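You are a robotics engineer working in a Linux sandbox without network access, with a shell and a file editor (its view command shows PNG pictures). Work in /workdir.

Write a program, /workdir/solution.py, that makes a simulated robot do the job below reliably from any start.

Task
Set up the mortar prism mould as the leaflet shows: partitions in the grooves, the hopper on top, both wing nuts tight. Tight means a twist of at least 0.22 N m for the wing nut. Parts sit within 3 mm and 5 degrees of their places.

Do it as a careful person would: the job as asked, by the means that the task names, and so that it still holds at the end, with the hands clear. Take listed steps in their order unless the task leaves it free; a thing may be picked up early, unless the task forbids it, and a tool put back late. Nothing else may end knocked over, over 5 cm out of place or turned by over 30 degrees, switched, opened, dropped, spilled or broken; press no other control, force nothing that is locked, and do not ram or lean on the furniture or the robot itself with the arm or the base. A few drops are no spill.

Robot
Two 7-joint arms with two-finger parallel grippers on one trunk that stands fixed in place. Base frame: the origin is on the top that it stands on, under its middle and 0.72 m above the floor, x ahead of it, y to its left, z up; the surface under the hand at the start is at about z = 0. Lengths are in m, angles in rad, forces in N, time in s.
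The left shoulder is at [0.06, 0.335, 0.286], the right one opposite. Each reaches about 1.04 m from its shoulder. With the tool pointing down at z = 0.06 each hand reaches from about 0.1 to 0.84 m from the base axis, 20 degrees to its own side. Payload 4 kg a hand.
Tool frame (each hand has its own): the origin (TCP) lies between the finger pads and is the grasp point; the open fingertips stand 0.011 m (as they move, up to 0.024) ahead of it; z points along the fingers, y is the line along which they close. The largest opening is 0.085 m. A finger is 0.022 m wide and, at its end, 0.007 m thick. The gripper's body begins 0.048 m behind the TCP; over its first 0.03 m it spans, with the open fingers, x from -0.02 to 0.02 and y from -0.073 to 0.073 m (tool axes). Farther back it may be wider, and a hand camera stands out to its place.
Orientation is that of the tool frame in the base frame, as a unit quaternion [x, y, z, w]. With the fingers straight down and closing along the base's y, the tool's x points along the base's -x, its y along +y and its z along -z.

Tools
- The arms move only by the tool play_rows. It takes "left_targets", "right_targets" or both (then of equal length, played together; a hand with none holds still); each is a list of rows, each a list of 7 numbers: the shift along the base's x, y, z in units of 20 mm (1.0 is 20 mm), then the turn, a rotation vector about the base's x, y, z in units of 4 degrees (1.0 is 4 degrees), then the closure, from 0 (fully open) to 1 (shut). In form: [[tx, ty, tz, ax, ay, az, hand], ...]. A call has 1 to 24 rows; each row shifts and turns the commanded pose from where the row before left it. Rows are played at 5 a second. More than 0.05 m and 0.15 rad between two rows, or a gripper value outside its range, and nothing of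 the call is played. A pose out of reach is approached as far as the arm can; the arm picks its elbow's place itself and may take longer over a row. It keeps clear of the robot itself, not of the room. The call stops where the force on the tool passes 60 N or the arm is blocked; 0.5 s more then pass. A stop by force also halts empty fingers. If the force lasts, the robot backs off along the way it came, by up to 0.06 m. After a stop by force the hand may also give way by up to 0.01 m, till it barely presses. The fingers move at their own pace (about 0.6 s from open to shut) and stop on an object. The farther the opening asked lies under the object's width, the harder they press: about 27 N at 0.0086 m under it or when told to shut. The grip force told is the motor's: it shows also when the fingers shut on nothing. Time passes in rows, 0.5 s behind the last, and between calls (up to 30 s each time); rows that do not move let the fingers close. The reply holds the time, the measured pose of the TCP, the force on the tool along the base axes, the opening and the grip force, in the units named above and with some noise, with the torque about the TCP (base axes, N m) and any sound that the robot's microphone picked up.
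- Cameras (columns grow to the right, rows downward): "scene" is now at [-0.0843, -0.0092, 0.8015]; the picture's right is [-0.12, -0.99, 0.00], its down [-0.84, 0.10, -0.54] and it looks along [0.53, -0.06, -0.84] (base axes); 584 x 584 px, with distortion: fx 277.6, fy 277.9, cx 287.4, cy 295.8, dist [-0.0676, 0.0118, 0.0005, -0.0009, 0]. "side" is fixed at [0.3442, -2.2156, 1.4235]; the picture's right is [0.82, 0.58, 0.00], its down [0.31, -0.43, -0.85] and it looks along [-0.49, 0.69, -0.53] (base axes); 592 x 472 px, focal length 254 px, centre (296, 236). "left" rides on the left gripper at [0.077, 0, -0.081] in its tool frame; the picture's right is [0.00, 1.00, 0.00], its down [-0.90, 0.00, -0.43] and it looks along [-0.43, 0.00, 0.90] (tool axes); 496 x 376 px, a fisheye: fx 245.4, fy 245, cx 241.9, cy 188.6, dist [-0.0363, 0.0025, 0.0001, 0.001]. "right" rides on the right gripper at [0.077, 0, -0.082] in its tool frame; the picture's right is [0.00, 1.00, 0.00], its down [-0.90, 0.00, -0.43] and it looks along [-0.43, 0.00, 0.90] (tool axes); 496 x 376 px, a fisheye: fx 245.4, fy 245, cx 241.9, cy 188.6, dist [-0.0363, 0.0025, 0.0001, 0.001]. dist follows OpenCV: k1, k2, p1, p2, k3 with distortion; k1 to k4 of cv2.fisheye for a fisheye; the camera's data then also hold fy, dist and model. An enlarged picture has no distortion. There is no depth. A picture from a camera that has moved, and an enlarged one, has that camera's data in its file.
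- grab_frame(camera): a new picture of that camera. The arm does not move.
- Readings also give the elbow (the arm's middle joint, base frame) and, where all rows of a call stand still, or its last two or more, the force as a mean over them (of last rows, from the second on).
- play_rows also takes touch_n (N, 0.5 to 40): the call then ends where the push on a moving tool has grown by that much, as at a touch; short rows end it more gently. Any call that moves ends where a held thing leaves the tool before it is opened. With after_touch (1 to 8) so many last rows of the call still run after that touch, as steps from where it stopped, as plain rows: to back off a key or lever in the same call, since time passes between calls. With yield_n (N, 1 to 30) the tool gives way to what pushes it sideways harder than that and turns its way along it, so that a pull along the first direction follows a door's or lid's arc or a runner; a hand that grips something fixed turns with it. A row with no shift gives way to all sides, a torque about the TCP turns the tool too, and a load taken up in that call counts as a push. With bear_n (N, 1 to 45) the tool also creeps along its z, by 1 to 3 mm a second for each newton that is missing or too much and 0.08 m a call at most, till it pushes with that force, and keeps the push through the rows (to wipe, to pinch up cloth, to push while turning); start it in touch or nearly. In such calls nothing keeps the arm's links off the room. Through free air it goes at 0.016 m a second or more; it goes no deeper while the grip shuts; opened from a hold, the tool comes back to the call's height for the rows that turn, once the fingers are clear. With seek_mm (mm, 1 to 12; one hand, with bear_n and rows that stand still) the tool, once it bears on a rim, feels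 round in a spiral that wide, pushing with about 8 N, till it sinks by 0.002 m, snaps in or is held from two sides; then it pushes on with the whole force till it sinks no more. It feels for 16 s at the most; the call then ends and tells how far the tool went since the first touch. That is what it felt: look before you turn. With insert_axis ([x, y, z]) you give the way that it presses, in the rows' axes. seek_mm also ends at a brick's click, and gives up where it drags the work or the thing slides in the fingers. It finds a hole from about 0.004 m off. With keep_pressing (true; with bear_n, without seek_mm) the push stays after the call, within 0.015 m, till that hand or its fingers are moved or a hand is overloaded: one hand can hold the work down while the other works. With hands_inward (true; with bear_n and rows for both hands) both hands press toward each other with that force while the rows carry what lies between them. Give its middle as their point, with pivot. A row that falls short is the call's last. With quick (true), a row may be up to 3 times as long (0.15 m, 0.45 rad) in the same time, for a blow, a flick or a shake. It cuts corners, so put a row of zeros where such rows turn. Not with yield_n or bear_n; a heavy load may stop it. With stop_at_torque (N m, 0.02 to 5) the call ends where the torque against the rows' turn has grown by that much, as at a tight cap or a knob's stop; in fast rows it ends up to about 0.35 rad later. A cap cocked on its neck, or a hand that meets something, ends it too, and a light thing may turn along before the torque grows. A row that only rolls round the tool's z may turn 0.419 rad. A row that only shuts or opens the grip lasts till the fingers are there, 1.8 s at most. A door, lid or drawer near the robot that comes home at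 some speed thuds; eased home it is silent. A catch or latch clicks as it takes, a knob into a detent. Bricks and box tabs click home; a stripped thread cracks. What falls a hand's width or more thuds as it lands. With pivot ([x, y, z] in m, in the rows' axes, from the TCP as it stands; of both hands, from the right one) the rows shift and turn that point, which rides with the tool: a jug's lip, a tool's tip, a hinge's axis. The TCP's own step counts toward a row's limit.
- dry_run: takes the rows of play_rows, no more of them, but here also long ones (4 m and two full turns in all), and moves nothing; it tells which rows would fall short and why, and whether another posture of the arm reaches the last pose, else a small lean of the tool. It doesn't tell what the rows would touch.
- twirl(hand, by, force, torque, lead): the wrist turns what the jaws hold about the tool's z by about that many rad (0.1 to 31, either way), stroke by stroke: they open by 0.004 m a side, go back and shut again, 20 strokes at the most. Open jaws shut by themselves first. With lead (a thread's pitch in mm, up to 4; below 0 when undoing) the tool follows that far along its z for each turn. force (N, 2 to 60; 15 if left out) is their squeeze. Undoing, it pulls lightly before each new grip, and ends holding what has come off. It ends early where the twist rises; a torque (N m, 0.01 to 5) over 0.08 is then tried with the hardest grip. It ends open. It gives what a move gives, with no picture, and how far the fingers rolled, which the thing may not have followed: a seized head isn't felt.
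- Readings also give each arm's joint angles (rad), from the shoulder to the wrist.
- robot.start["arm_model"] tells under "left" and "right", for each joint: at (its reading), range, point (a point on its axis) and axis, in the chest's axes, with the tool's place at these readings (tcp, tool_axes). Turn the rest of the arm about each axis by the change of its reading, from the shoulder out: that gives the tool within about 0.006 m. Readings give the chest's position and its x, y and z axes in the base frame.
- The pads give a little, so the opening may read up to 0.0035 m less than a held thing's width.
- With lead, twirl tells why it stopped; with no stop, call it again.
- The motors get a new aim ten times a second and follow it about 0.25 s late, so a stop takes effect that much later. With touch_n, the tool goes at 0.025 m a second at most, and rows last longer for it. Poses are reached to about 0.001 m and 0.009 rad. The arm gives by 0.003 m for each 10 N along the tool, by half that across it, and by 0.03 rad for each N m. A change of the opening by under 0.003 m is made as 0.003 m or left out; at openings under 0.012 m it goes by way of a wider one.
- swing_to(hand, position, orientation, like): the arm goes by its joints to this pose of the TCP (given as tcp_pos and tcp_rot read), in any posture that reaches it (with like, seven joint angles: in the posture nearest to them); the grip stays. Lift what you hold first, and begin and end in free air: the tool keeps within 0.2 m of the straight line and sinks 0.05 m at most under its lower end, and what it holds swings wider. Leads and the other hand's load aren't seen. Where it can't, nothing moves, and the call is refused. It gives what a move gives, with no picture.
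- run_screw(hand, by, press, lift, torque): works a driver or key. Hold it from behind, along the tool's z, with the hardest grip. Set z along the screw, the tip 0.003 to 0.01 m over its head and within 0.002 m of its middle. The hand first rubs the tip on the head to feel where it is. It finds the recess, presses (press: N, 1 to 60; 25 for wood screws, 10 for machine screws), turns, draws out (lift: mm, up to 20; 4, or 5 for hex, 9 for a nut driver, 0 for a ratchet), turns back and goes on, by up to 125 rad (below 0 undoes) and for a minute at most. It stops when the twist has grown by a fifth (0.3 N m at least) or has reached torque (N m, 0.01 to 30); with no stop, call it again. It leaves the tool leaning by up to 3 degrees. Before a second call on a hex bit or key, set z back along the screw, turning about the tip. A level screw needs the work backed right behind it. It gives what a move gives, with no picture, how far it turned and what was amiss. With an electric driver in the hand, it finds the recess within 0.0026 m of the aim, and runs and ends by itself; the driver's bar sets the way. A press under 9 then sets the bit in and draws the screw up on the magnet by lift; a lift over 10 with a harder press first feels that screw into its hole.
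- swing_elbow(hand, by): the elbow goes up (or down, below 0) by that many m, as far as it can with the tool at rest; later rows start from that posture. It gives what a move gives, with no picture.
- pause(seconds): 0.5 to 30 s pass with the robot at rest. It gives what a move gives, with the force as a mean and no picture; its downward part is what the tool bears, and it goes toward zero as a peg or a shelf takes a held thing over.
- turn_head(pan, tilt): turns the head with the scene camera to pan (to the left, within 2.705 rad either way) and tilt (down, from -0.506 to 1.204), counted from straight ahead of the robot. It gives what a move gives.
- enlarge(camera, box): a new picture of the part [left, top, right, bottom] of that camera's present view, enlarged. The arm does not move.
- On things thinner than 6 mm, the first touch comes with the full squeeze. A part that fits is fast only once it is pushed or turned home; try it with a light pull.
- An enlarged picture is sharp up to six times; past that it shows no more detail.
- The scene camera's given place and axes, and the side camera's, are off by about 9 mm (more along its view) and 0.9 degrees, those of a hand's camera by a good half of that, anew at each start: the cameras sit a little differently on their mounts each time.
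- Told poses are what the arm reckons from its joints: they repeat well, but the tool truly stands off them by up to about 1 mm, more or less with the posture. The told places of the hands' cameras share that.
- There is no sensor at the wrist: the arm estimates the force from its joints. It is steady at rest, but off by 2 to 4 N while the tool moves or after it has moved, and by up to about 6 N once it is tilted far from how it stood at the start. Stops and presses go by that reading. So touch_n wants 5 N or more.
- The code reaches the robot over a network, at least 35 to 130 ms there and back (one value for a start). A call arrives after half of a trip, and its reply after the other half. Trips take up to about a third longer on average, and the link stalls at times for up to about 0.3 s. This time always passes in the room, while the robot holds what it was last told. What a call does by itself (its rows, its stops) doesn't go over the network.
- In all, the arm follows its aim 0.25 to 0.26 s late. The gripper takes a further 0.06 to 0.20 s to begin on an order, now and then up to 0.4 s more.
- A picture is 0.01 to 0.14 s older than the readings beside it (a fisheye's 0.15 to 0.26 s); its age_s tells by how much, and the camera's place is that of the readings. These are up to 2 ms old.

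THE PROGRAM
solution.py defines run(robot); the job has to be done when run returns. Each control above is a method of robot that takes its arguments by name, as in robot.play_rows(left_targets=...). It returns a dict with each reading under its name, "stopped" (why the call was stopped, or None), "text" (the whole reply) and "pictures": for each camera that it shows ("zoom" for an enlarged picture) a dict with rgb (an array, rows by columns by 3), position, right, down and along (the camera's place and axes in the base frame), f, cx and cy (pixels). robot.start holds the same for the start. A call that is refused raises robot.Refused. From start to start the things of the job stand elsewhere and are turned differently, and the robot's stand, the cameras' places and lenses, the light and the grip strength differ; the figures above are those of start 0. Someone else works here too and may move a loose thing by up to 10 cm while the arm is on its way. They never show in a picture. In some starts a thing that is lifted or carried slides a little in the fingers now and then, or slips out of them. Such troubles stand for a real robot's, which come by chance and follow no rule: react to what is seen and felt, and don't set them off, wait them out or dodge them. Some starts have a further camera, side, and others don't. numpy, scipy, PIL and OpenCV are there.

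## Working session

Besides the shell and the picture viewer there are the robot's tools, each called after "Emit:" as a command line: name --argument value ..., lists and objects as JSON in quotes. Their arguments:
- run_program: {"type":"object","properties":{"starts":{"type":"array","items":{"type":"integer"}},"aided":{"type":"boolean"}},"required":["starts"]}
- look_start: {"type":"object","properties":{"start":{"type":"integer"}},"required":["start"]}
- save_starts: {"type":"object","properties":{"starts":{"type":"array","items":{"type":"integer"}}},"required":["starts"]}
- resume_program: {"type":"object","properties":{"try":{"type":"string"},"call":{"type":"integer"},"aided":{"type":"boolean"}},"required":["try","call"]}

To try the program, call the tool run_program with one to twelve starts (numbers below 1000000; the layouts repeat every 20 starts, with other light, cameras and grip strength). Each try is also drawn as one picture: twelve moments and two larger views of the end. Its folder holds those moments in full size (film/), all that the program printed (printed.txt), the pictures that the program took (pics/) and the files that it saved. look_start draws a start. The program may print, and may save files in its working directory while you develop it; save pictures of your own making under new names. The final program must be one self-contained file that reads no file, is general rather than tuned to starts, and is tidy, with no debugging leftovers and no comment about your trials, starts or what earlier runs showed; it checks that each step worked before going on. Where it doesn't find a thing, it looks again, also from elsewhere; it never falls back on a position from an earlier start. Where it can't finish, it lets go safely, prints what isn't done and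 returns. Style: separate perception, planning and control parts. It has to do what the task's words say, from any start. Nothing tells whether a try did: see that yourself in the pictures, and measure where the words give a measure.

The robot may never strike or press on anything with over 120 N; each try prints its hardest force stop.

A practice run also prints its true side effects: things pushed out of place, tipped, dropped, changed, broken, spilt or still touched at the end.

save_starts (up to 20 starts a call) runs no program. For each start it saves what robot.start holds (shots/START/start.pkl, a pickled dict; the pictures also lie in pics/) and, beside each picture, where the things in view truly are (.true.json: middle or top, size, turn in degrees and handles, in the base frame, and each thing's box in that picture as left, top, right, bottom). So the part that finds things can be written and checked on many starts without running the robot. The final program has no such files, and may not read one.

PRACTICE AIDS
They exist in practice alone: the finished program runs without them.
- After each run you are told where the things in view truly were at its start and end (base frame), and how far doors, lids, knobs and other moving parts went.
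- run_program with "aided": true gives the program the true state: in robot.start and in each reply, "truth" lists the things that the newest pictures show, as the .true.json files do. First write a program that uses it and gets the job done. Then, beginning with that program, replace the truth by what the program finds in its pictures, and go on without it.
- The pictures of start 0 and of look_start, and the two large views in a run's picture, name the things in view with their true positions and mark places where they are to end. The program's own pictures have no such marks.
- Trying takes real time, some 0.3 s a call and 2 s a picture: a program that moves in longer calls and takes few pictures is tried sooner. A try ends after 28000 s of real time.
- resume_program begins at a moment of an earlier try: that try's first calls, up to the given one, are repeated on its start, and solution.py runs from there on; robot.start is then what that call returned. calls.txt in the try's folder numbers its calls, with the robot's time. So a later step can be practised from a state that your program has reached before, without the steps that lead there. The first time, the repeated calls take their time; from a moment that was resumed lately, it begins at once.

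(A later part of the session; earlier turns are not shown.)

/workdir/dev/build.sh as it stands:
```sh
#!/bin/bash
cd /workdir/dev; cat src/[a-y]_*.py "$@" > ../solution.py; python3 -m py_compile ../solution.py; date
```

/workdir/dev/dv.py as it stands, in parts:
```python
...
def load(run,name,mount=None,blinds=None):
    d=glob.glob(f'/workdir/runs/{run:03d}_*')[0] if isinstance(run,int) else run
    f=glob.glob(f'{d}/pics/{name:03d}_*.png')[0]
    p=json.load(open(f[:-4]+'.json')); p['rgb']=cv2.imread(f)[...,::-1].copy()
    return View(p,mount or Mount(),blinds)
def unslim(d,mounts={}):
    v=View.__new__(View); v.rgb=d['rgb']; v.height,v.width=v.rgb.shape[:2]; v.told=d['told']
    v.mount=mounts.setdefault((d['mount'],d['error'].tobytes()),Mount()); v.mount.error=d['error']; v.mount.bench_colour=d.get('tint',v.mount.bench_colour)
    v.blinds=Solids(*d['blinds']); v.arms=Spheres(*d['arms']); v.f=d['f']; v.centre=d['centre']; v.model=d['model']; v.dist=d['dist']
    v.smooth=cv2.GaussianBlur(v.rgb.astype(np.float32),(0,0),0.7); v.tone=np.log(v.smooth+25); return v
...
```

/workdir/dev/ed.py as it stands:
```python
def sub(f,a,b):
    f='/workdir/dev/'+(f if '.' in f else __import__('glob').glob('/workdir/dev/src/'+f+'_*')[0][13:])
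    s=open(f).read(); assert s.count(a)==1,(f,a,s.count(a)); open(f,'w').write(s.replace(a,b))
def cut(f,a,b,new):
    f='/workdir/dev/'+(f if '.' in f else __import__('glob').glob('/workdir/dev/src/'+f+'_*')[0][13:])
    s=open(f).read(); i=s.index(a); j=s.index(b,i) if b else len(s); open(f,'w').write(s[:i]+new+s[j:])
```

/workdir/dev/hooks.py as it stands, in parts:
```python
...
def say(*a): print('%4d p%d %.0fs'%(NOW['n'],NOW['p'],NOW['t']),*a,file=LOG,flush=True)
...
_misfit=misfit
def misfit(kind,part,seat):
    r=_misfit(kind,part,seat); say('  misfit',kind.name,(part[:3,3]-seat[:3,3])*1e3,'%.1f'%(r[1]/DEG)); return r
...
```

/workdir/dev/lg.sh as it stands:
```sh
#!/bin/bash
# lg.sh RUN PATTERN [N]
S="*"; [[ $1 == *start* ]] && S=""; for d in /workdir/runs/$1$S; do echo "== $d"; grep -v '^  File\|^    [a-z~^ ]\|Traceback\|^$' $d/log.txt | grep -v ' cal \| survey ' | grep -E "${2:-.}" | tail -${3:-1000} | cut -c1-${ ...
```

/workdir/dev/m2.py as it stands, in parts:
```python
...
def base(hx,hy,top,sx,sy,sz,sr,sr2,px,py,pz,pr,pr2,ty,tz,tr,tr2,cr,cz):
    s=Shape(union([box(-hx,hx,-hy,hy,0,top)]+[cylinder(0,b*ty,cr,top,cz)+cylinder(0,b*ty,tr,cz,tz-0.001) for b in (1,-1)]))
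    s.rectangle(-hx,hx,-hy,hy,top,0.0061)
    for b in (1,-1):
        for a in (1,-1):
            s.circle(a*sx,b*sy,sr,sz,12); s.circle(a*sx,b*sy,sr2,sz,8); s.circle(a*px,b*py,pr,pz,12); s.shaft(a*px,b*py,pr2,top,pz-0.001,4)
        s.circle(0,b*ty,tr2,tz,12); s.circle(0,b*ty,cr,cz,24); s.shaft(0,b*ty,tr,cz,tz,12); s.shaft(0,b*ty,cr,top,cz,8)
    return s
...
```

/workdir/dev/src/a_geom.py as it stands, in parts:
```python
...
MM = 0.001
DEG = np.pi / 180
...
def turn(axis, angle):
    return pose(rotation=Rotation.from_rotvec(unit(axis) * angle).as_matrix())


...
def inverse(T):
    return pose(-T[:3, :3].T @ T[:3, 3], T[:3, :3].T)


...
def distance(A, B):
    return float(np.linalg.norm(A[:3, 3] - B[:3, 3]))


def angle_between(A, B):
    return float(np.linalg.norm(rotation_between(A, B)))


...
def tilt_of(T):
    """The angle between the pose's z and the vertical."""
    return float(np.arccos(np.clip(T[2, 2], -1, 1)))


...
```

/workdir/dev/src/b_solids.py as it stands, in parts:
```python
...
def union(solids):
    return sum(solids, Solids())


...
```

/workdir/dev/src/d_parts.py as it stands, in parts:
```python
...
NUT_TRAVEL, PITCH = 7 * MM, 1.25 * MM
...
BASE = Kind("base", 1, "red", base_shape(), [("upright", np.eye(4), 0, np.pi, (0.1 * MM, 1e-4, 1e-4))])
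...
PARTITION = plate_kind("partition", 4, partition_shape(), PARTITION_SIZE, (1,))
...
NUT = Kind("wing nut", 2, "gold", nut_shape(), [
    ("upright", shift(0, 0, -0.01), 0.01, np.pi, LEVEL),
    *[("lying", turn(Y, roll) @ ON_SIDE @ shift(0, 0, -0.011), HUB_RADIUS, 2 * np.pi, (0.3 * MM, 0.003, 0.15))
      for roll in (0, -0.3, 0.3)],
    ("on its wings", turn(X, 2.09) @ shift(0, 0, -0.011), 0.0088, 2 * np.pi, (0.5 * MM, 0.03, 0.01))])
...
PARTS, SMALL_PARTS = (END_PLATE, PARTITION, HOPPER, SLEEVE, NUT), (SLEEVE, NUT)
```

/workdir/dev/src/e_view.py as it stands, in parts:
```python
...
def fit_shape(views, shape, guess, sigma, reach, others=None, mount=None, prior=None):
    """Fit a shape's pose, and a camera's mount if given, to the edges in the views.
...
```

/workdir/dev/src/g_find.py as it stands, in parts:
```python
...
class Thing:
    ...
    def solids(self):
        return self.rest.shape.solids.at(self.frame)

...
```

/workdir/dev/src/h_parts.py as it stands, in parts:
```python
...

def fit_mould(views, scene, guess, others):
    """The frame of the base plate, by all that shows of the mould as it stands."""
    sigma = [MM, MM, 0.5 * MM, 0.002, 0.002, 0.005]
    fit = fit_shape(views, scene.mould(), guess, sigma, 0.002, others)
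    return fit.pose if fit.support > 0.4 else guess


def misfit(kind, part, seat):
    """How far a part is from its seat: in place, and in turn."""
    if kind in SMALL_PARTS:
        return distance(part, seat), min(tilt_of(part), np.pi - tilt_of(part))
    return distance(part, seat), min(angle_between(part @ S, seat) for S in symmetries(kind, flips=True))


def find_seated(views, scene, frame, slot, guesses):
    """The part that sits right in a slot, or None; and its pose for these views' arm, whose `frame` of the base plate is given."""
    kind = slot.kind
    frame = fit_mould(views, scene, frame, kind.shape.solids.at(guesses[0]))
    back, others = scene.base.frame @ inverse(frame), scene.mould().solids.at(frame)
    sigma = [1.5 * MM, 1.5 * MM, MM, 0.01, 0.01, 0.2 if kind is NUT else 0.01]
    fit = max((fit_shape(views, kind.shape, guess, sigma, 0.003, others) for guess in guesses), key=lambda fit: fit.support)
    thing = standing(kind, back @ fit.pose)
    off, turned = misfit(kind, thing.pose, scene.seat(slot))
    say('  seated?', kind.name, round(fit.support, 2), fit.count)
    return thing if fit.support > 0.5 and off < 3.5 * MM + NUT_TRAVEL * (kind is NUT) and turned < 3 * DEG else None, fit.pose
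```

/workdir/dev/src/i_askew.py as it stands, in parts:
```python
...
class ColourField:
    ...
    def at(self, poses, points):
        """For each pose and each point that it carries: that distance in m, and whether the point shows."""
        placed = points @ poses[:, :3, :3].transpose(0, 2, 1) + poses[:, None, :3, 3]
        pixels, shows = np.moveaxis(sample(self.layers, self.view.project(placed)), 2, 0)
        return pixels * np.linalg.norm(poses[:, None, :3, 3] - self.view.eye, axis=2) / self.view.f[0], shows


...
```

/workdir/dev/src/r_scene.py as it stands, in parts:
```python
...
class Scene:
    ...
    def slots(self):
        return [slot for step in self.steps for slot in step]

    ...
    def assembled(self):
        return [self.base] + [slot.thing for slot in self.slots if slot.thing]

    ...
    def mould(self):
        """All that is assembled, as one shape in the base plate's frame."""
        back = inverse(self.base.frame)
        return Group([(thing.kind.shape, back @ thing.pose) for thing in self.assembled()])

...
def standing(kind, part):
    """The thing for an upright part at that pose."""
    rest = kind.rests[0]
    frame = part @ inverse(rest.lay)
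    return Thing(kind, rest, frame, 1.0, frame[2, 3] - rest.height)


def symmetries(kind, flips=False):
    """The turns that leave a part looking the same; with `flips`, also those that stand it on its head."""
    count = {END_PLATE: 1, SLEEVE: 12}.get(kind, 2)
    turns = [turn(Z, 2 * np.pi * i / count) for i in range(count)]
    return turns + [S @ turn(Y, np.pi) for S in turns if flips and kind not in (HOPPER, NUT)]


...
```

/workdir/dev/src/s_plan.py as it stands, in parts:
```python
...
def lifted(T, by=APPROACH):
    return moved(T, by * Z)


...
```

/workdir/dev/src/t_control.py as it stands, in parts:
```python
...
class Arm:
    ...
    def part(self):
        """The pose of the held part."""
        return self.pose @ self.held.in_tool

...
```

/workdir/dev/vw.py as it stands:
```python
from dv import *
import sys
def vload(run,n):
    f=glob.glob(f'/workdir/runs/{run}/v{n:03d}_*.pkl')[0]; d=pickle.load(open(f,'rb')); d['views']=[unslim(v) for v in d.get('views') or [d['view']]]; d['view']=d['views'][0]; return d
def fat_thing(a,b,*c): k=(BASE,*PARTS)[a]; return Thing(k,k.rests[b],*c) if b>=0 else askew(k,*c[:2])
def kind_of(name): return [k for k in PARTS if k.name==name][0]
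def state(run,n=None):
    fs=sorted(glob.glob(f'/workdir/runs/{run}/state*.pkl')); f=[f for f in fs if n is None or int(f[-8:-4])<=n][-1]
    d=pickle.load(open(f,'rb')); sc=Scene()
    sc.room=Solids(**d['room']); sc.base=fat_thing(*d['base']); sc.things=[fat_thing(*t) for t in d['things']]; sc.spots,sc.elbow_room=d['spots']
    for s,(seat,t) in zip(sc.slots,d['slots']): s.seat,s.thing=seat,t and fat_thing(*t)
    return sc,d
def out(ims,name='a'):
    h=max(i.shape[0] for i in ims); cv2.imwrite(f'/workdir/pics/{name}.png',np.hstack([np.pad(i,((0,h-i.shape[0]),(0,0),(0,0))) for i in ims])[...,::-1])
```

```bash
cd /workdir/dev; cat src/e_view.py; sed -n 80,156p src/b_solids.py; cat ed.py
```

```text
# ======================================================================
# Perception: pictures, and fitting a shape's edges to them
# ======================================================================


class Mount:
    """How a camera truly sits, as a correction to its told pose, and the colour that it gives the bench top."""

    def __init__(self):
        self.error, self.bench_colour = np.eye(4), None


class View:
    """One picture with its camera. `blinds` (solids) and `arms` (spheres) are the robot in it."""

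    def __init__(self, picture, mount, blinds=None, arms=None):
        self.rgb = np.asarray(picture["rgb"])
        self.height, self.width = self.rgb.shape[:2]
        axes = np.array([picture["right"], picture["down"], picture["along"]]).T
        self.told = pose(picture["position"], Rotation.from_matrix(axes).as_matrix())
        self.mount = mount
        self.blinds, self.arms = blinds or Solids(), arms or Spheres()
        self.f = np.array([picture["f"], picture.get("fy", picture["f"])])
        self.centre = np.array([picture["cx"], picture["cy"]])
        self.model, self.dist = picture.get("model"), picture.get("dist")
        if self.model is None:
            self.centre = self.centre - 0.5
        self.smooth = cv2.GaussianBlur(self.rgb.astype(np.float32), (0, 0), 0.7)
        self.tone = np.log(self.smooth + 25)

    @property
    def camera(self):
        return self.told @ self.mount.error

    @property
    def eye(self):
        return self.camera[:3, 3]

    def colours(self):
        return Colours(self)

    def clear(self):
        """The pixels that show the room and not the robot."""
        hidden = silhouette(self.project(self.blinds.corners()), (self.height, self.width))
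        away = np.linalg.norm(self.arms.centres - self.eye, axis=1)
        ahead = (self.arms.centres - self.eye) @ self.camera[:3, 2]
        for pixel, radius, reach, depth in zip(self.project(self.arms.centres), self.arms.radii, away, ahead):
            if depth > 0.3 * reach:
                size = self.f[0] * radius / reach * (reach / depth) ** (0.5 if self.model == "fisheye" else 1.5)
                cv2.circle(hidden, (int(pixel[0]), int(pixel[1])), int(size), 1, -1)
        hidden = cv2.dilate(hidden, disc(int(0.025 * self.f[0])))
        return self.inside(np.moveaxis(np.indices(hidden.shape)[::-1], 0, 2)) & (hidden == 0)

    def project(self, points, camera=None):
        p = apply(inverse(self.camera if camera is None else camera), points)
        if self.model == "fisheye":
            radius = np.maximum(np.hypot(p[..., 0], p[..., 1]), 1e-9)
            angle = np.arctan2(radius, p[..., 2])
            bent = angle * np.polyval([*self.dist[::-1], 1], angle ** 2)
            flat = p[..., :2] * np.where(angle < 1.6, bent / radius, 1e4)[..., None]
        else:
            flat = p[..., :2] / np.maximum(p[..., 2:], 1e-4)
            if self.model == "radial":
                square = np.minimum((flat ** 2).sum(-1, keepdims=True), 3.0)
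                flat = flat * (1 + square * (self.dist[0] + square * self.dist[1]))
        return self.centre + self.f * flat

    def locate(self, pixel, height):
        """The point at that height which shows at the pixel."""
        wanted = (np.asarray(pixel, float) - self.centre) / self.f
        flat = wanted.copy()
        for _ in range(12):
            shown = (self.project(np.r_[flat, 1.0], np.eye(4)) - self.centre) / self.f
            flat += (wanted - shown) * (1 + flat @ flat * (self.model == "fisheye")) ** 0.7
        ray = self.camera[:3, :3] @ np.r_[flat, 1.0]
        return self.eye + ray * (height - self.eye[2]) / min(ray[2], -0.05)

    def inside(self, pixels, border=2):
        inside = ((pixels > border) & (pixels < (self.width - 1 - border, self.height - 1 - border))).all(-1)
        if self.model == "fisheye":
            inside &= np.linalg.norm(pixels - self.centre, axis=-1) < 0.97 * self.f[0]
        return inside

    def sees(self, points, others=None):
        """Which of the points are in the picture and not hidden."""
        seen = self.inside(self.project(points))
        screens = self.blinds if others is None else self.blinds + others
        seen[seen] = ~screens.hide(points[seen], self.eye)
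        return seen


def disc(radius):
    return cv2.getStructuringElement(cv2.MORPH_ELLIPSE, (2 * radius + 1,) * 2)


def silhouette(pieces, size):
    """A mask of the convex pieces, each given by the pixels of its corners."""
    mask = np.zeros(size, np.uint8)
    for corners in (np.clip(pieces, -4000, 4000) * 8).astype(np.int32):
        cv2.fillConvexPoly(mask, cv2.convexHull(corners), 1, shift=3)
    return mask


def sample(image, pixels):
    """The image at a two-dimensional array of pixel places."""
    pixels = np.clip(pixels, -9, 9999).astype(np.float32)
    return cv2.remap(image, pixels[..., 0], pixels[..., 1], cv2.INTER_LINEAR, borderMode=cv2.BORDER_REPLICATE)


class EdgeProfiles:
    """The picture's edge strength across each visible edge point of a shape."""

    STEPS = np.arange(-20, 21)

    def __init__(self, view, shape, T, reach, others):
        rows = shape.edges(apply(inverse(T), view.eye))
        screens = shape.solids.grown(-0.3 * MM).at(T) + others.grown(0.5 * MM)
        rows = rows[view.sees(apply(T, rows[:, :3]), screens)]
        self.points, tangents, self.outward, spread = np.split(rows[:, :12], 4, axis=1)
        self.weights = rows[:, 12]
        self.view, self.count = view, len(rows)
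        if not self.count:
            return
        placed = apply(T, self.points)
        self.pixels = view.project(placed)
        along = unit(view.project(apply(T, self.points + 0.1 * MM * tangents)) - self.pixels)
        self.normals = along[:, ::-1] * (1, -1)
        self.scale = view.f[0] / np.maximum(apply(inverse(view.camera), placed)[:, 2], 0.02)
        stride = np.maximum(reach * self.scale / 14, 0.5)
        self.offsets = stride[:, None] * self.STEPS
        across = self.pixels[:, None] + self.offsets[..., None] * self.normals[:, None]
        span = np.maximum(stride, 1.0)[:, None, None] * self.normals[:, None]

        def contrast(at):
            slope = sum(sample(view.tone, at + span + side * along[:, None])
                        - sample(view.tone, at - span + side * along[:, None]) for side in (-1.5, 0, 1.5)) / 3
            return np.sqrt((slope ** 2).mean(axis=2))

        apart = (view.project(apply(T, self.points + spread)) - self.pixels)[:, None]
        strength = np.sqrt(contrast(across + apart) * contrast(across - apart)) if spread.any() else contrast(across)
        before, after = np.roll(strength, 1, axis=1), np.roll(strength, -1, axis=1)
        peak = (strength > before) & (strength >= after) & view.inside(across)
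        peak[:, [0, -1]] = False
        bend = np.minimum(before - 2 * strength + after, -1e-6)
        self.offsets = self.offsets + peak * stride[:, None] * 0.5 * (before - after) / bend
        self.peaks = peak * strength ** 2 / (strength ** 2 + 0.07 ** 2) * (0.5 + 0.5 * np.minimum(strength / 0.4, 1))

    def shifts(self, T, swell, camera=None):
        """How far, in pixels, each edge point moves across its edge under another pose."""
        points = apply(T, self.points + swell * self.outward)
        return ((self.view.project(points, camera) - self.pixels) * self.normals).sum(1)


class Fit:
    """A fitted pose, the share of its edges that the pictures show, and its uncertainty."""

    def __init__(self, T, support=0.0, count=0, sigma=np.full(6, np.inf)):
        self.pose, self.support, self.count, self.sigma = T, support, count, sigma


def fit_shape(views, shape, guess, sigma, reach, others=None, mount=None, prior=None):
    """Fit a shape's pose, and a camera's mount if given, to the edges in the views.

    The pose may leave `prior` (the guess by default) by about `sigma`: three shifts and three
    turns in its own frame. Edges are sought as far as `reach` from their guessed places. Bevels
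    and glare make a thing look a little thinner or thicker, so that swell is fitted too.
    """
    others = Solids() if others is None else others
    prior = guess if prior is None else prior
    sigma = np.array([*sigma, *([5 * MM] * 3 + [0.7 * DEG] * 3 if mount else []), 0.3 * MM])
    poses = [inverse(prior) @ guess] + ([mount.error] if mount else [])
    x = np.concatenate([np.r_[T[:3, 3], Rotation.from_matrix(T[:3, :3]).as_rotvec()] for T in poses] + [[0.0]])

    def shifts(profiles, x):
        T = prior @ small_motion(x)
        error = small_motion(x[6:]) if mount else None
        return np.concatenate([p.shifts(T, x[-1], p.view.told @ error if p.view.mount is mount else None)
                               for p in profiles])

    for window in (reach, max(reach / 2.5, 0.6 * MM), 0.5 * MM):
        profiles = [EdgeProfiles(v, shape, prior @ small_motion(x), window, others) for v in views]
        profiles = [p for p in profiles if p.count]
        if not profiles:
            return Fit(guess)
        now = shifts(profiles, x)
        J = np.stack([(shifts(profiles, x + step) - now) / 1e-5 for step in 1e-5 * np.eye(len(x))], axis=1)
        offsets, peaks, scale, weights = (np.concatenate([getattr(p, name) for p in profiles])
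                                          for name in ("offsets", "peaks", "scale", "weights"))
        offsets = offsets - now[:, None]
        noise = np.hypot(0.5, 0.15 * MM * scale)
        change = np.zeros(len(x))
        for width in np.geomspace(0.7 * window, 0.25 * window, 8):
            spread = np.hypot(noise, width * scale)
            likely = peaks * np.exp(-0.5 * ((offsets - (J @ change)[:, None]) / spread[:, None]) ** 2)
            total = likely.sum(1)
            target = (likely * offsets).sum(1) / np.maximum(total, 1e-9)
            trust = weights * total / (total + 0.15) / spread ** 2 / 4
            normal = (J.T * trust) @ J + np.diag(sigma ** -2.0)
            change = np.linalg.solve(normal, J.T @ (trust * target) - x / sigma ** 2)
        x = x + change
        if mount:
            mount.error = small_motion(x[6:])
    close = np.abs(offsets - (J @ change)[:, None]) < 2.2 * noise[:, None]
    support = np.average(np.minimum((peaks * close).max(1) / 0.4, 1), weights=weights)
    return Fit(prior @ small_motion(x), float(support), len(weights), np.sqrt(np.diag(np.linalg.inv(normal)))[:6])
    return sum(solids, Solids())


class Shape:
    """A rigid thing: its solids, and the edges by which it is seen.

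    An edge point is a row of place, tangent, outward direction, spread and weight.
    A bevel shows as two lines, which lie by the spread to either side of its points.
    """

    def __init__(self, solids):
        self.solids, self.rows, self.shafts = solids, np.empty((0, 13)), []

    @property
    def points(self):
        return self.rows[:, :3]

    @staticmethod
    def _rows(points, tangents, outward, weight, spread=0):
        vectors = [np.broadcast_to(v, points.shape) for v in (points, tangents, outward, spread)]
        return np.hstack([*vectors, np.full((len(points), 1), weight)])

    def line(self, a, b, step=3 * MM, weight=1.0, outward=0, spread=0):
        a, b = np.array(a, float), np.array(b, float)
        n = max(3, round(np.linalg.norm(b - a) / step))
        points = a + np.linspace(1, n, n)[:, None] / (n + 1) * (b - a)
        self.rows = np.vstack([self.rows, self._rows(points, unit(b - a), outward, weight, spread)])

    def outline(self, corners, step=3 * MM, weight=1.0):
        """A level polygon, anticlockwise round the material."""
        for a, b in zip(corners, corners[1:] + corners[:1]):
            self.line(a, b, step, weight, np.cross(unit(np.subtract(b, a)), Z))

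    def rectangle(self, x0, x1, y0, y1, z, step=3 * MM, weight=1.0):
        self.outline([(x0, y0, z), (x1, y0, z), (x1, y1, z), (x0, y1, z)], step, weight)

    def circle(self, x, y, radius, z, n=16, weight=1.0, facing=1):
        a = np.arange(n) * 2 * np.pi / n
        out = np.stack([np.cos(a), np.sin(a), 0 * a], axis=1)
        ring = self._rows((x, y, z) + radius * out, np.cross(Z, out), facing * out, weight)
        self.rows = np.vstack([self.rows, ring])

    def hole(self, x, y, radius, z, n=16, weight=1.0):
        self.circle(x, y, radius, z, n, weight, facing=-1)

    def shaft(self, x, y, radius, z0, z1, n=8, weight=1.0):
        """The two outlines of an upright cylinder, which depend on the viewpoint."""
        self.shafts.append((np.array([x, y, 0.0]), radius, np.linspace(z0, z1, n + 2)[1:-1], weight))

    def edges(self, eye):
        """The edge points for an eye in the shape's own frame."""
        rows = [self.rows]
        for foot, radius, heights, weight in self.shafts:
            away = np.hypot(*(eye - foot)[:2])
            if away > 1.5 * radius:
                bearing = np.arctan2(eye[1] - foot[1], eye[0] - foot[0])
                for a in bearing + np.array([-1, 1]) * np.arccos(radius / away):
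                    out = np.array([np.cos(a), np.sin(a), 0])
                    rows.append(self._rows(foot + radius * out + heights[:, None] * Z, Z, out, weight))
        return np.vstack(rows)


class Group:
    """Several shapes that are fitted as one rigid thing."""

    def __init__(self, members):
        self.members = members
        self.solids = union(shape.solids.at(T) for shape, T in members)
        self.points = np.vstack([apply(T, shape.points) for shape, T in members])

    def edges(self, eye):
        placed = []
        for shape, T in self.members:
            rows = shape.edges(apply(inverse(T), eye))
            vectors = rows[:, 3:12].reshape(-1, 3) @ T[:3, :3].T
            placed.append(np.hstack([apply(T, rows[:, :3]), vectors.reshape(-1, 9), rows[:, 12:]]))
        return np.vstack(placed)
def sub(f,a,b):
    f='/workdir/dev/'+(f if '.' in f else __import__('glob').glob('/workdir/dev/src/'+f+'_*')[0][13:])
    s=open(f).read(); assert s.count(a)==1,(f,a,s.count(a)); open(f,'w').write(s.replace(a,b))
def cut(f,a,b,new):
    f='/workdir/dev/'+(f if '.' in f else __import__('glob').glob('/workdir/dev/src/'+f+'_*')[0][13:])
    s=open(f).read(); i=s.index(a); j=s.index(b,i) if b else len(s); open(f,'w').write(s[:i]+new+s[j:])
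```

```bash
cd /workdir/dev; cp -r src /tmp/src_055; python3 - <<'E'
from ed import *
sub('e','''    def project(self, points, camera=None):''','''    def hiding(self, solids):
        """This view with more that is in the way."""
        view = copy.copy(self)
        view.blinds = self.blinds + solids
        return view

    def project(self, points, camera=None):''')
cut('h','def fit_mould','def misfit','''def fit_mould(views, scene, guess, kind):
    """The frame of the base plate, by what shows of that which guides a kind of part: the grooves, or the pins and studs."""
    sigma = [MM, MM, 0.5 * MM, 0.002, 0.002, 0.005]
    shape = scene.mould() if kind is PARTITION else BASE.shape
    screens = union(thing.solids for thing in scene.assembled()[1:] if kind is not PARTITION)
    fit = fit_shape(views, shape, guess, sigma, 0.002, screens.at(guess @ inverse(scene.base.frame)))
    return fit.pose if fit.support > 0.4 else guess


''')
cut('h','def misfit',None,'''def misfit(kind, part, seat):
    """How far a part is from its seat: in place, and in turn. A nut may be anywhere along its thread."""
    if kind is NUT:
        seat = lifted(seat, np.clip(part[2, 3] - seat[2, 3], -NUT_TRAVEL, 0))
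    if kind in SMALL_PARTS:
        return distance(part, seat), min(tilt_of(part), np.pi - tilt_of(part))
    return distance(part, seat), min(angle_between(part @ S, seat) for S in symmetries(kind, flips=True))


def find_seated(views, scene, frame, slot, guesses):
    """The part that sits right in a slot, or None; and its pose for these views' arm, whose `frame` of the base plate is given."""
    kind = slot.kind
    frame = fit_mould([view.hiding(kind.shape.solids.at(guesses[0])) for view in views], scene, frame, kind)
    back, others = scene.base.frame @ inverse(frame), scene.mould().solids.at(frame)
    sigma = [1.5 * MM, 1.5 * MM, MM, 0.01, 0.01, 0.2 if kind is NUT else 0.01]
    fit = max((fit_shape(views, kind.shape, guess, sigma, 0.003, others) for guess in guesses), key=lambda fit: fit.support)
    thing = standing(kind, back @ fit.pose)
    off, turned = misfit(kind, thing.pose, scene.seat(slot))
    say('  seated?', kind.name, round(fit.support, 2), fit.count)
    return thing if fit.support > 0.5 and off < 3.5 * MM and turned < 3 * DEG else None, fit.pose
''')
E
grep -h "misfit wing" /workdir/runs/05[0-5]*/log.txt | awk '{print $7,$8,$9,$10,$11}' | head -70 | paste - - - -; ./lg.sh 055_start113 'mould|lowered|started|seek|misfit wing|held' 200 110 | tail -42
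```

```text
[-0.5025 0.9372 -8.4626] 0.2 	[ 0.0294 -0.105 -6.7194] 0.2	[-0.1713 0.7463 -0.663 ] 0.6	[ 0.0683 -0.1567 0.5072] 0.2
[ 0.0282 -0.1724 -0.2124] 0.1	[-0.6711 0.5809 -7.8242] 0.3 	[-0.0887 -0.2518 -0.3685] 0.2 	[-1.1267 0.547 -8.5572] 0.3 
[ 1.0261 -0.7399 -8.1984] 0.2	[-0.3443 -0.8031 -8.1369] 0.1 	[-0.3691 0.0442 -7.5838] 0.5 	[-0.45 -0.253 -7.9133] 0.3 
[-0.2431 0.3655 -0.6719] 0.4 	[-0.7361 -0.0991 0.7672] 0.3 	[-0.3774 0.4242 0.2498] 0.2 	[-0.1002 0.4757 -7.564 ] 0.2
[-0.1321 0.1762 0.1777] 0.6 	[-0.3934 3.1252 -7.007 ] 0.2	[-0.0262 -2.8419 -6.7044] 0.1 	[-0.3242 2.3678 -8.8306] 0.2 
[ 1.2429 -2.3635 -7.5751] 0.3	[-0.0734 -0.0233 0.5666] 0.4 	[-0.1845 -0.3255 0.4822] 0.1 	[-0.0801 -0.0331 0.5483] 0.2 
[-0.1138 0.0175 -7.9215] 0.3 	[-0.1798 -0.4102 0.6472] 0.3 	[-0.6421 -0.4889 -7.642 ] 0.2	[-0.1642 -0.7584 -7.9848] 0.3 
[ 0.0089 -0.2638 -7.525 ]	[-0.2979 -0.8665 -7.2282] 0.2 	[-0.122 -0.3751 -6.4532] 0.1 	[-0.48 -0.0545 -0.8503] 0.4 
[0.1489 0.0787 0.06 ] 0.2	[ 0.166 -0.0672 0.2116] 0.3	[-0.3316 0.4433 -7.4424] 0.1 	[-0.4217 -0.3051 -0.4885] 0.6 
[-0.3512 0.3561 -6.4384] 0.1 	[ 0.7314 -0.3579 -7.4933] 0.2	[ 0.2041 -0.8457 -8.0753] 0.2	[-0.5708 0.0558 -7.138 ] 0.4
[-0.6835 -0.4523 -8.2848] 0.1 	[-0.4477 0.2496 -0.2446] 0.3 	[-0.2868 -0.0228 0.3234] 0.0 	[ 0.0444 -0.1861 0.3004] 0.2
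[ 0.0782 -0.2082 -6.9527] 0.2	[-0.3186 0.1161 -0.3239] 0.2 	[-0.736 0.7933 -8.1982] 0.2 	[-0.4602 -1.105 -8.2289] 0.3 
[-0.7662 -0.0836 -7.4109] 0.1 	[-0.2143 -0.0938 -8.593 ] 0.5	[-0.38 -0.1447 -7.8577] 0.4 	[-0.9363 0.1104 -1.4245] 0.7 
[ 0.3286 -1.7087 -7.5556] 0.1	[-0.3676 -1.005 0.6278] 0.1 	[-0.2407 -0.6464 -0.4106] 0.1 	[ 0.6309 -0.1119 -7.6129] 0.5
[-1.043 -0.2552 -1.1915] 0.1 	[-1.4127 0.5741 -9.5402] 0.0 	[ 0.0049 -0.9193 -7.7004] 0.1	[-0.3569 -0.3381 -5.6455] 0.1 
[-0.2237 -0.2978 -9.6544] 0.3 	[-0.9701 -0.4567 -8.641 ] 0.3	[-0.9486 0.187 -7.8917] 0.3 	[-0.7282 -2.6217 -6.0829] 0.2 
[-0.9008 -0.0558 -0.2376] 0.3 	[-0.6552 -0.0209 -0.2712] 0.0 	[-0.848 -0.1008 -0.0952] 0.2 	[-0.8229 0.883 -8.3739] 0.4 
[-0.1435 -0.5373 -0.9396] 0.1 	[-0.4619 -0.111 -7.4417] 0.1 		
 472 p110 766s   mould [ 1.3  0.2 -0.2 -0.1  0.   0.4] 
 488 p112 792s   held [-0.2 -0.6 -0.3  0.1 -0.5  0. ] 0.92 87
 491 p113 794s   held [-0.4 -0.  -0.   0.1 -0.2  0. ] 0.89 87
 491 p113 794s   mould [ 0.5  0.6 -0.1 -0.   0.   0.3] 
 493 p113 798s   lowered [-1.7  0.3  0.4  0.4  0.1 -0. ] [-2.8 -0.6 -1. ]
 498 p114 802s   mould [ 1.2 -0.2  0.4 -0.   0.1  0.1] 
 519 p116 837s   held [-0.2  0.2  0.3  0.1 -0.4  0. ] 0.95 86
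 522 p117 839s   held [-0.  -0.1 -0.4 -0.   0.3 -0. ] 0.94 87
 522 p117 839s   mould [ 1.2 -0.2  0.   0.  -0.  -0. ] 
 524 p117 843s   lowered [-0.4  0.1 -0.5  0.2  0.2 -0.3] [-2.  -1.9  0.3]
 529 p118 847s   mould [ 1.1  0.  -0.   0.  -0.   0. ] 
 550 p121 879s   held [ 0.5  0.5  0.2 -0.1  2.  -9.2] 0.87 96
 574 p125 907s   held [-0.5 -0.4  0.2 -0.4 -0.9  0.1] 0.95 146
 577 p126 909s   held [-0.3  0.1 -0.3 -0.4  0.3  0.5] 0.93 147
 577 p126 909s   mould [ 1.2 -0.3  0.4  0.  -0.   0.2] 
 579 p126 911s   lowered [-0.3  1.5  1.5  0.2  0.1  0.1] [-2.1 -0.4 -1.3]
 580 p126 917s started [ 0.3387 -0.2218  0.1219] 0.0179 [-0.1 -1.1 -0.8] [0.2, -0.14, -0.06]
 585 p127 921s   mould [ 0.5  0.5  0.3 -0.   0.1  0.2] 
 585 p127 921s   misfit wing nut [-1.9426 -0.2462  3.058 ] 0.1
 632 p143 974s   mould [ 0.7 -0.2  0.2 -0.1  0.2  0.4] 
 632 p143 974s   misfit wing nut [-2.1355 -1.2702 -8.2713] 0.3
 632 p143 974s   mould [ 0.7 -0.3  0.2 -0.2  0.3  0.4] 
 632 p143 974s   misfit wing nut [ 0.6499 -1.7765 -6.7155] 0.4
 648 p145 1003s   held [ 0.4 -1.1  0.2  0.1 -3.5  4.4] 0.84 111
 676 p150 1036s   held [ 2.8  0.1  0.4  0.2  0.  -6.3] 0.77 111
 696 p153 1061s   held [-0.2 -0.5  0.4 -0.3 -0.8 -0.2] 0.94 144
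 699 p154 1063s   held [-0.3  0.6 -0.8  0.   0.   0.1] 0.94 148
 699 p154 1063s   mould [ 1.4 -0.2  0.3  0.  -0.   0.1] 
 701 p154 1066s   lowered [ 0.3 -0.4  2.3 -0.4 -0.2  0.1] [ 0.9 -0.4 -1.8]
 702 p154 1072s started [ 0.3352 -0.2218  0.1214] 0.0179 [ 0.3  0.3 -2.3] [0.08, 0.07, -0.05]
 707 p155 1076s   mould [ 0.5  0.7  0.5 -0.   0.1  0.2] 
 707 p155 1076s   misfit wing nut [ 1.1015 -4.0691  1.5473] 0.8
 770 p171 1171s   mould [ 1.3 -0.2  0.1 -0.  -0.1  0.3] 
 770 p171 1171s   misfit wing nut [-0.1941  0.1496 -6.8394] 0.2
 826 p187 1310s   mould [ 1.  -0.   0.4 -0.1  0.1  0.4] 
 826 p187 1310s   misfit wing nut [-0.014  -1.1598 -8.2207] 0.3
 876 p203 1390s   mould [ 0.8 -0.6 -0.2 -0.2  0.1  0.3] 
 876 p203 1390s   misfit wing nut [ 1.3041 -1.1823 -6.8304] 0.3
 939 p219 1509s   mould [ 1.2 -0.2  0.2 -0.1  0.   0.3] 
 939 p219 1509s   misfit wing nut [ 0.1929 -2.5012 -7.2911] 0.2
 993 p235 1649s   mould [ 0.8 -0.  -0.1 -0.1  0.1  0.4] 
 993 p235 1649s   misfit wing nut [ 0.3439 -1.977  -7.6178] 0.0
```

```bash
cd /workdir/dev; grep -h -A1 "misfit wing" /workdir/runs/05[0-5]*/log.txt | grep -v '^--' | tr -d '[]' | awk '/misfit/{a=$7" "$8" "$9; l=sqrt($7*$7+$8*$8)} /seated/{ if (l>1.3 || $7>0.5 && 0) print a, $7, $8}' | head -30
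export OMP_NUM_THREADS=1; ./build.sh >/dev/null; cat dv.py | head -30
```

```text
-0.3934 3.1252 -7.007 0.41 294
-0.0262 -2.8419 -6.7044 0.47 317
-0.3242 2.3678 -8.8306 0.34 217
1.2429 -2.3635 -7.5751 0.36 286
0.3286 -1.7087 -7.5556 0.32 297
-1.4127 0.5741 -9.5402 0.9 141
-0.7282 -2.6217 -6.0829 0.38 309
1.6747 1.9141 -8.3299 0.37 284
1.483 2.1469 -7.6023 0.43 280
0.0939 -2.9435 -6.4212 0.45 287
2.6553 -0.9283 -6.1554 0.37 314
0.3139 -1.5713 -7.9655 0.28 301
2.1063 2.5823 -8.6527 0.36 274
0.2894 -3.0576 -6.5299 0.46 315
1.5316 -0.2941 -7.2721 0.33 294
-1.8273 -0.0733 0.8293 0.89 155
-2.6544 -0.1196 0.9939 0.97 139
-1.9534 -0.1117 -6.6907 0.94 154
-2.7749 -0.5756 -6.3201 0.91 138
-0.2203 -1.9672 -7.7544 0.47 316
0.4348 1.641 -7.563 0.4 296
1.7457 -2.1287 -7.9036 0.39 280
2.5208 -1.7876 -7.9226 0.39 297
1.7189 -2.4868 -7.5514 0.41 291
2.6262 -1.861 -7.9388 0.4 280
1.9187 -1.8932 -7.0809 0.36 307
-1.6315 -1.5081 -8.8978 0.29 287
0.0206 -2.7787 -6.8419 0.41 315
1.8255 -1.8361 -7.1505 0.34 308
-1.9426 -0.2462 3.058 0.29 144
import glob,pickle,json,time
exec(''.join(open(f).read() for f in sorted(glob.glob('/workdir/dev/src/[a-y]_*.py'))))
from util import start,truth,save,grid
np.set_printoptions(precision=4,suppress=True,linewidth=170)
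def ortho(v,T,x0,x1,y0,y1,z=0,res=0.0005,gridstep=None):
    xs=np.arange(x0,x1,res); ys=np.arange(y1,y0,-res)
    P=np.stack(np.broadcast_arrays(xs[None,:],ys[:,None],z),-1)
    im=sample(v.rgb,v.project(apply(T,P))).copy()
    if gridstep:
        for x in np.arange(np.ceil(x0/gridstep),x1/gridstep)*gridstep:
            for y in np.arange(np.ceil(y0/gridstep),y1/gridstep)*gridstep:
                cv2.circle(im,(round((x-x0)/res),round((y1-y)/res)),1 if abs(x)>1e-6 and abs(y)>1e-6 else 2,(0,255,255),-1)
    return im
def draw(v,items,k=1,others=None):
    im=cv2.resize(v.rgb,None,fx=k,fy=k,interpolation=cv2.INTER_CUBIC)
    for sh,T in items:
        p=apply(T,sh.edges(apply(inverse(T),v.eye))[:,:3])
        s=v.sees(p,sh.solids.grown(-0.3*MM).at(T)+(others or Solids()))
        for u in (v.project(p[s])+0.5)*k-0.5: cv2.circle(im,tuple(np.round(u*16).astype(int)),8,(0,255,255),-1,cv2.LINE_AA,4)
    return im
def six(T): return np.r_[T[:3,3]*1000,Rotation.from_matrix(T[:3,:3]).as_rotvec()/DEG].round(2)
def load(run,name,mount=None,blinds=None):
    d=glob.glob(f'/workdir/runs/{run:03d}_*')[0] if isinstance(run,int) else run
    f=glob.glob(f'{d}/pics/{name:03d}_*.png')[0]
    p=json.load(open(f[:-4]+'.json')); p['rgb']=cv2.imread(f)[...,::-1].copy()
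    return View(p,mount or Mount(),blinds)
def unslim(d,mounts={}):
    v=View.__new__(View); v.rgb=d['rgb']; v.height,v.width=v.rgb.shape[:2]; v.told=d['told']
    v.mount=mounts.setdefault((d['mount'],d['error'].tobytes()),Mount()); v.mount.error=d['error']; v.mount.bench_colour=d.get('tint',v.mount.bench_colour)
    v.blinds=Solids(*d['blinds']); v.arms=Spheres(*d['arms']); v.f=d['f']; v.centre=d['centre']; v.model=d['model']; v.dist=d['dist']
```

```bash
cd /workdir/dev; export OMP_NUM_THREADS=1; timeout 550 python3 - <<'E' 2>&1 | tail -70
from t16 import *
import dv,os,re
msgs=[]
def say(*a): msgs.append(a)
dv.say=say
rows={}
for run in sorted(glob.glob('/workdir/runs/055_*')):
    r=os.path.basename(run); log=open(run+'/log.txt').read().split('\n')
    for f in sorted(glob.glob(run+'/v*_seated*.pkl')):
        k=int(re.search(r'seated(\d+)',f).group(1)); p=int(os.path.basename(f)[1:4])
        if k not in (0,1,6,7,8,9,10): continue
        n=[int(l.split()[0]) for l in log if len(l.split())>2 and l.split()[1]=='p%d'%p and 'seated?' in l]
        if not n: continue
        try: sc,_=state(r,n[0])
        except IndexError: continue
        d=pickle.load(open(f,'rb')); vs=[unslim(v) for v in d['views']]
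        sl=sc.slots[k]; sl.thing=None
        t,pose_=find_seated(vs,sc,d['frame'],sl,d['guesses'])
        fr=fit_mould([v.hiding(sl.kind.shape.solids.at(d['guesses'][0])) for v in vs],sc,d['frame'],sl.kind)
        off=(inverse(fr)@pose_)[:3,3]-sl.seat[:3,3]
        rows.setdefault(sl.kind.name,[]).append('%s:%d s%.2f (%.1f %.1f %.1f)%s%s'%(r[-3:],p,msgs[-1][2],*off*1e3,'' if t else ' NO',' F'*(fr is d['frame'])))
for k,v in rows.items():
    print(k); 
    for i in range(0,len(v),4): print('  ',' | '.join(v[i:i+4]))
E
```

```text
end plate
   101:20 s0.11 (2.1 0.7 -0.0) NO | 101:20 s0.10 (-1.5 -1.1 0.6) NO | 101:24 s0.99 (-0.2 -0.5 -0.2) | 101:28 s1.00 (0.1 -0.1 -0.0)
   102:20 s0.11 (1.8 0.2 -0.0) NO | 102:20 s0.10 (-1.2 0.8 0.5) NO | 102:36 s0.08 (0.4 -0.9 0.7) NO | 102:36 s0.09 (0.2 -1.3 1.1) NO
   102:52 s0.10 (-2.7 -0.2 0.0) NO | 102:52 s0.10 (-1.9 -0.3 0.6) NO | 102:85 s0.09 (1.6 -0.7 1.6) NO | 102:85 s0.09 (0.1 -0.0 0.4) NO
   102:101 s0.10 (-2.4 -1.4 -0.2) NO | 102:101 s0.09 (-0.8 -0.5 1.4) NO | 103:20 s0.11 (0.9 0.5 0.1) NO | 103:20 s0.12 (0.2 -1.9 -0.3) NO
   103:37 s0.11 (0.8 -0.1 -0.0) NO | 103:37 s0.11 (-1.5 1.0 0.3) NO | 103:44 s1.00 (-0.4 0.2 -0.4) | 103:61 s0.10 (0.8 0.6 -0.0) NO
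   103:77 s0.11 (-1.0 -0.8 -0.8) NO | 103:93 s0.11 (-2.5 0.3 -0.4) NO | 103:109 s0.13 (-1.7 0.3 -0.3) NO | 103:125 s0.08 (1.1 0.1 0.9) NO
   103:141 s0.11 (0.6 -0.1 0.3) NO | 104:20 s0.10 (1.8 0.6 0.1) NO | 104:20 s0.10 (0.2 -1.3 -0.4) NO | 104:24 s1.00 (-0.2 -0.5 -0.3)
   104:28 s1.00 (0.5 -0.3 -0.5) | 106:20 s0.10 (1.4 1.2 -0.1) NO | 106:20 s0.10 (-1.5 -0.5 0.4) NO | 106:36 s0.09 (0.1 -0.4 -0.1) NO
   106:36 s0.11 (0.4 0.5 -0.7) NO | 106:52 s0.08 (-1.7 -0.4 0.1) NO | 106:52 s0.13 (-1.7 -0.2 -1.1) NO | 108:20 s0.08 (1.6 0.9 0.2) NO
   108:20 s0.08 (-2.1 -1.3 0.7) NO | 108:24 s1.00 (-0.8 -0.4 -0.1) | 108:28 s0.96 (0.6 -0.4 -0.4) | 109:20 s0.10 (1.3 1.5 -0.1) NO
   109:20 s0.10 (-0.5 -1.0 -0.4) NO | 109:24 s1.00 (-0.8 -0.3 -0.6) | 109:28 s0.99 (0.8 0.4 -0.6) | 112:20 s0.14 (1.4 1.2 -0.4) NO
   112:20 s0.12 (-0.8 -1.2 0.2) NO | 112:24 s0.98 (-0.5 0.2 -0.3) | 112:28 s0.99 (0.8 -0.4 -0.4) | 113:20 s0.11 (0.5 0.3 0.7) NO
   113:20 s0.12 (-1.5 -0.4 0.8) NO | 113:24 s1.00 (-0.6 0.0 -0.5) | 113:28 s1.00 (0.7 -0.3 -0.2) | 114:20 s0.09 (1.1 0.6 0.1) NO
   114:20 s0.06 (-1.5 0.4 0.2) NO | 114:24 s0.98 (-0.3 0.1 -0.4) | 114:28 s0.98 (0.7 0.1 -0.6) | 116:20 s0.10 (1.5 0.9 0.2) NO
   116:20 s0.09 (-2.2 -0.7 0.4) NO | 116:24 s1.00 (-0.4 0.0 -0.4) | 116:28 s0.97 (0.7 -0.2 -0.1) | 119:20 s0.11 (1.7 0.5 0.0) NO
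   119:20 s0.09 (-1.4 -0.4 0.5) NO | 119:24 s1.00 (-0.4 0.1 -0.5) | 119:28 s1.00 (-0.4 -0.2 -0.3)
hopper
   101:106 s0.98 (0.1 0.1 0.0) | 104:80 s0.41 (-0.6 0.7 -0.3) NO | 104:84 s0.97 (0.1 1.0 0.2) | 108:73 s0.32 (-0.2 -2.3 -1.2) NO
   108:77 s0.99 (0.7 1.3 0.3) | 109:123 s0.32 (-2.3 0.1 -2.6) NO | 109:127 s0.97 (0.7 1.3 0.3) | 112:81 s0.41 (-0.0 -0.5 -1.7) NO
   112:85 s0.97 (0.1 0.0 0.2) | 113:73 s0.37 (1.2 1.4 -1.2) NO | 113:77 s0.94 (0.8 1.1 0.2) | 116:73 s0.35 (1.1 -0.5 1.0) NO
   116:77 s0.99 (0.5 0.3 0.3) | 119:78 s0.34 (-1.0 -1.7 -0.5) NO | 119:82 s0.98 (1.4 -0.1 0.1)
sleeve
   101:106 s0.22 (0.5 1.6 0.5) NO | 101:106 s0.31 (0.8 -0.8 -0.6) NO | 101:123 s0.12 (1.6 2.0 -0.3) NO | 101:123 s0.26 (0.6 -0.3 0.5) NO
   101:128 s1.00 (0.4 -0.3 -0.1) | 101:135 s1.00 (0.6 0.3 -0.0) | 104:101 s0.15 (-2.1 1.7 0.2) NO | 104:101 s0.35 (0.4 -2.0 -0.5) NO
   104:105 s1.00 (0.2 -0.9 0.0) | 104:109 s1.00 (-0.3 0.1 -0.1) | 108:94 s0.21 (-3.0 -3.6 -0.0) NO | 108:94 s0.26 (1.9 1.4 -0.1) NO
   108:98 s0.95 (0.1 -0.0 -0.4) | 108:115 s0.22 (-3.7 -1.9 0.1) NO | 108:132 s0.13 (0.4 -4.0 0.6) NO | 108:149 s0.19 (-2.5 -3.8 -0.2) NO
   108:166 s0.20 (-3.9 0.3 0.5) NO | 108:173 s1.00 (0.3 0.5 0.1) | 109:144 s0.25 (-1.3 2.5 -0.1) NO | 109:144 s0.25 (0.7 -2.0 0.0) NO
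   109:148 s0.96 (0.5 0.2 0.1) | 109:152 s0.98 (0.6 -0.4 0.1) | 112:102 s0.18 (-1.1 0.4 -0.7) NO | 112:102 s0.34 (-1.9 -0.3 -0.2) NO
   112:106 s1.00 (0.4 0.3 -0.1) | 112:114 s0.96 (0.1 0.3 0.1) | 113:93 s0.25 (-3.3 -1.1 0.6) NO | 113:93 s0.30 (0.1 -0.5 -0.5) NO
   113:110 s0.26 (-3.8 -0.8 0.8) NO | 113:110 s0.34 (0.1 -3.6 0.3) NO | 113:114 s0.98 (-0.4 0.0 0.2) | 113:118 s0.98 (0.3 -0.2 -0.3)
   116:94 s0.26 (-3.8 1.5 -0.3) NO | 116:94 s0.25 (-1.9 -0.3 -0.3) NO | 116:98 s0.99 (0.5 -0.0 -0.0) | 116:102 s0.96 (0.2 -0.2 -0.0)
   119:99 s0.11 (0.5 -0.7 0.0) NO | 119:99 s0.41 (-4.4 0.4 -0.7) NO | 119:103 s0.97 (0.3 -0.7 0.2) | 119:107 s0.92 (0.0 -0.3 -0.2)
wing nut
   101:143 s0.95 (-0.3 0.4 0.8) | 101:160 s0.43 (0.4 -2.2 -6.4) NO | 101:167 s0.91 (0.7 -0.0 -0.5) | 104:127 s0.46 (-0.3 -0.4 -7.7) NO
   104:127 s0.42 (1.7 2.2 -7.4) NO | 104:139 s0.94 (0.7 0.5 0.1) | 104:155 s0.39 (1.0 -1.9 -7.7) NO | 104:172 s0.39 (0.6 -2.2 -6.9) NO
   104:188 s0.46 (0.9 -1.7 -8.1) NO | 104:204 s0.40 (1.9 -1.6 -7.4) NO | 104:213 s0.93 (0.5 -0.3 0.1) | 108:192 s0.31 (2.0 -0.9 -7.4) NO
   108:192 s0.24 (-0.3 0.7 -6.9) NO | 108:199 s0.96 (1.0 -0.5 0.3) | 108:216 s0.29 (0.5 -2.1 -8.4) NO | 108:233 s0.41 (0.6 -2.1 -7.3) NO
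   108:249 s0.32 (1.1 -1.2 -7.6) NO | 109:159 s0.92 (-0.4 0.1 -0.1) | 109:166 s0.93 (-0.2 0.1 -0.3) | 112:121 s0.95 (-0.2 0.7 -0.6)
   112:132 s0.94 (-0.9 0.0 -0.3) | 113:127 s0.29 (-0.8 0.3 3.5) NO F | 113:143 s0.42 (0.4 -0.1 -7.3) NO | 113:143 s0.33 (-0.3 -1.2 -7.9) NO
   113:155 s0.64 (2.1 -3.6 2.2) NO | 113:171 s0.42 (-0.0 0.5 -6.8) NO | 113:187 s0.47 (0.4 -0.9 -8.0) NO | 113:203 s0.33 (1.3 0.7 -7.1) NO
   113:219 s0.36 (0.3 -2.3 -7.2) NO | 113:235 s0.48 (0.6 -1.8 -7.5) NO | 116:119 s0.44 (0.6 -1.9 -7.2) NO | 116:119 s0.37 (-0.7 2.2 -8.5) NO
   116:136 s0.36 (1.7 -1.1 -7.6) NO | 116:136 s0.31 (0.1 2.0 -9.1) NO | 116:143 s0.94 (-0.4 0.4 -0.6) | 116:159 s0.31 (0.6 -2.4 -7.5) NO
   116:175 s0.43 (0.5 -2.1 -7.1) NO | 116:191 s0.34 (-0.1 -0.9 -8.1) NO | 116:207 s0.32 (1.0 -2.5 -7.2) NO | 119:111 s0.92 (-0.4 0.4 0.1)
   119:118 s0.95 (0.3 0.1 0.2)
```

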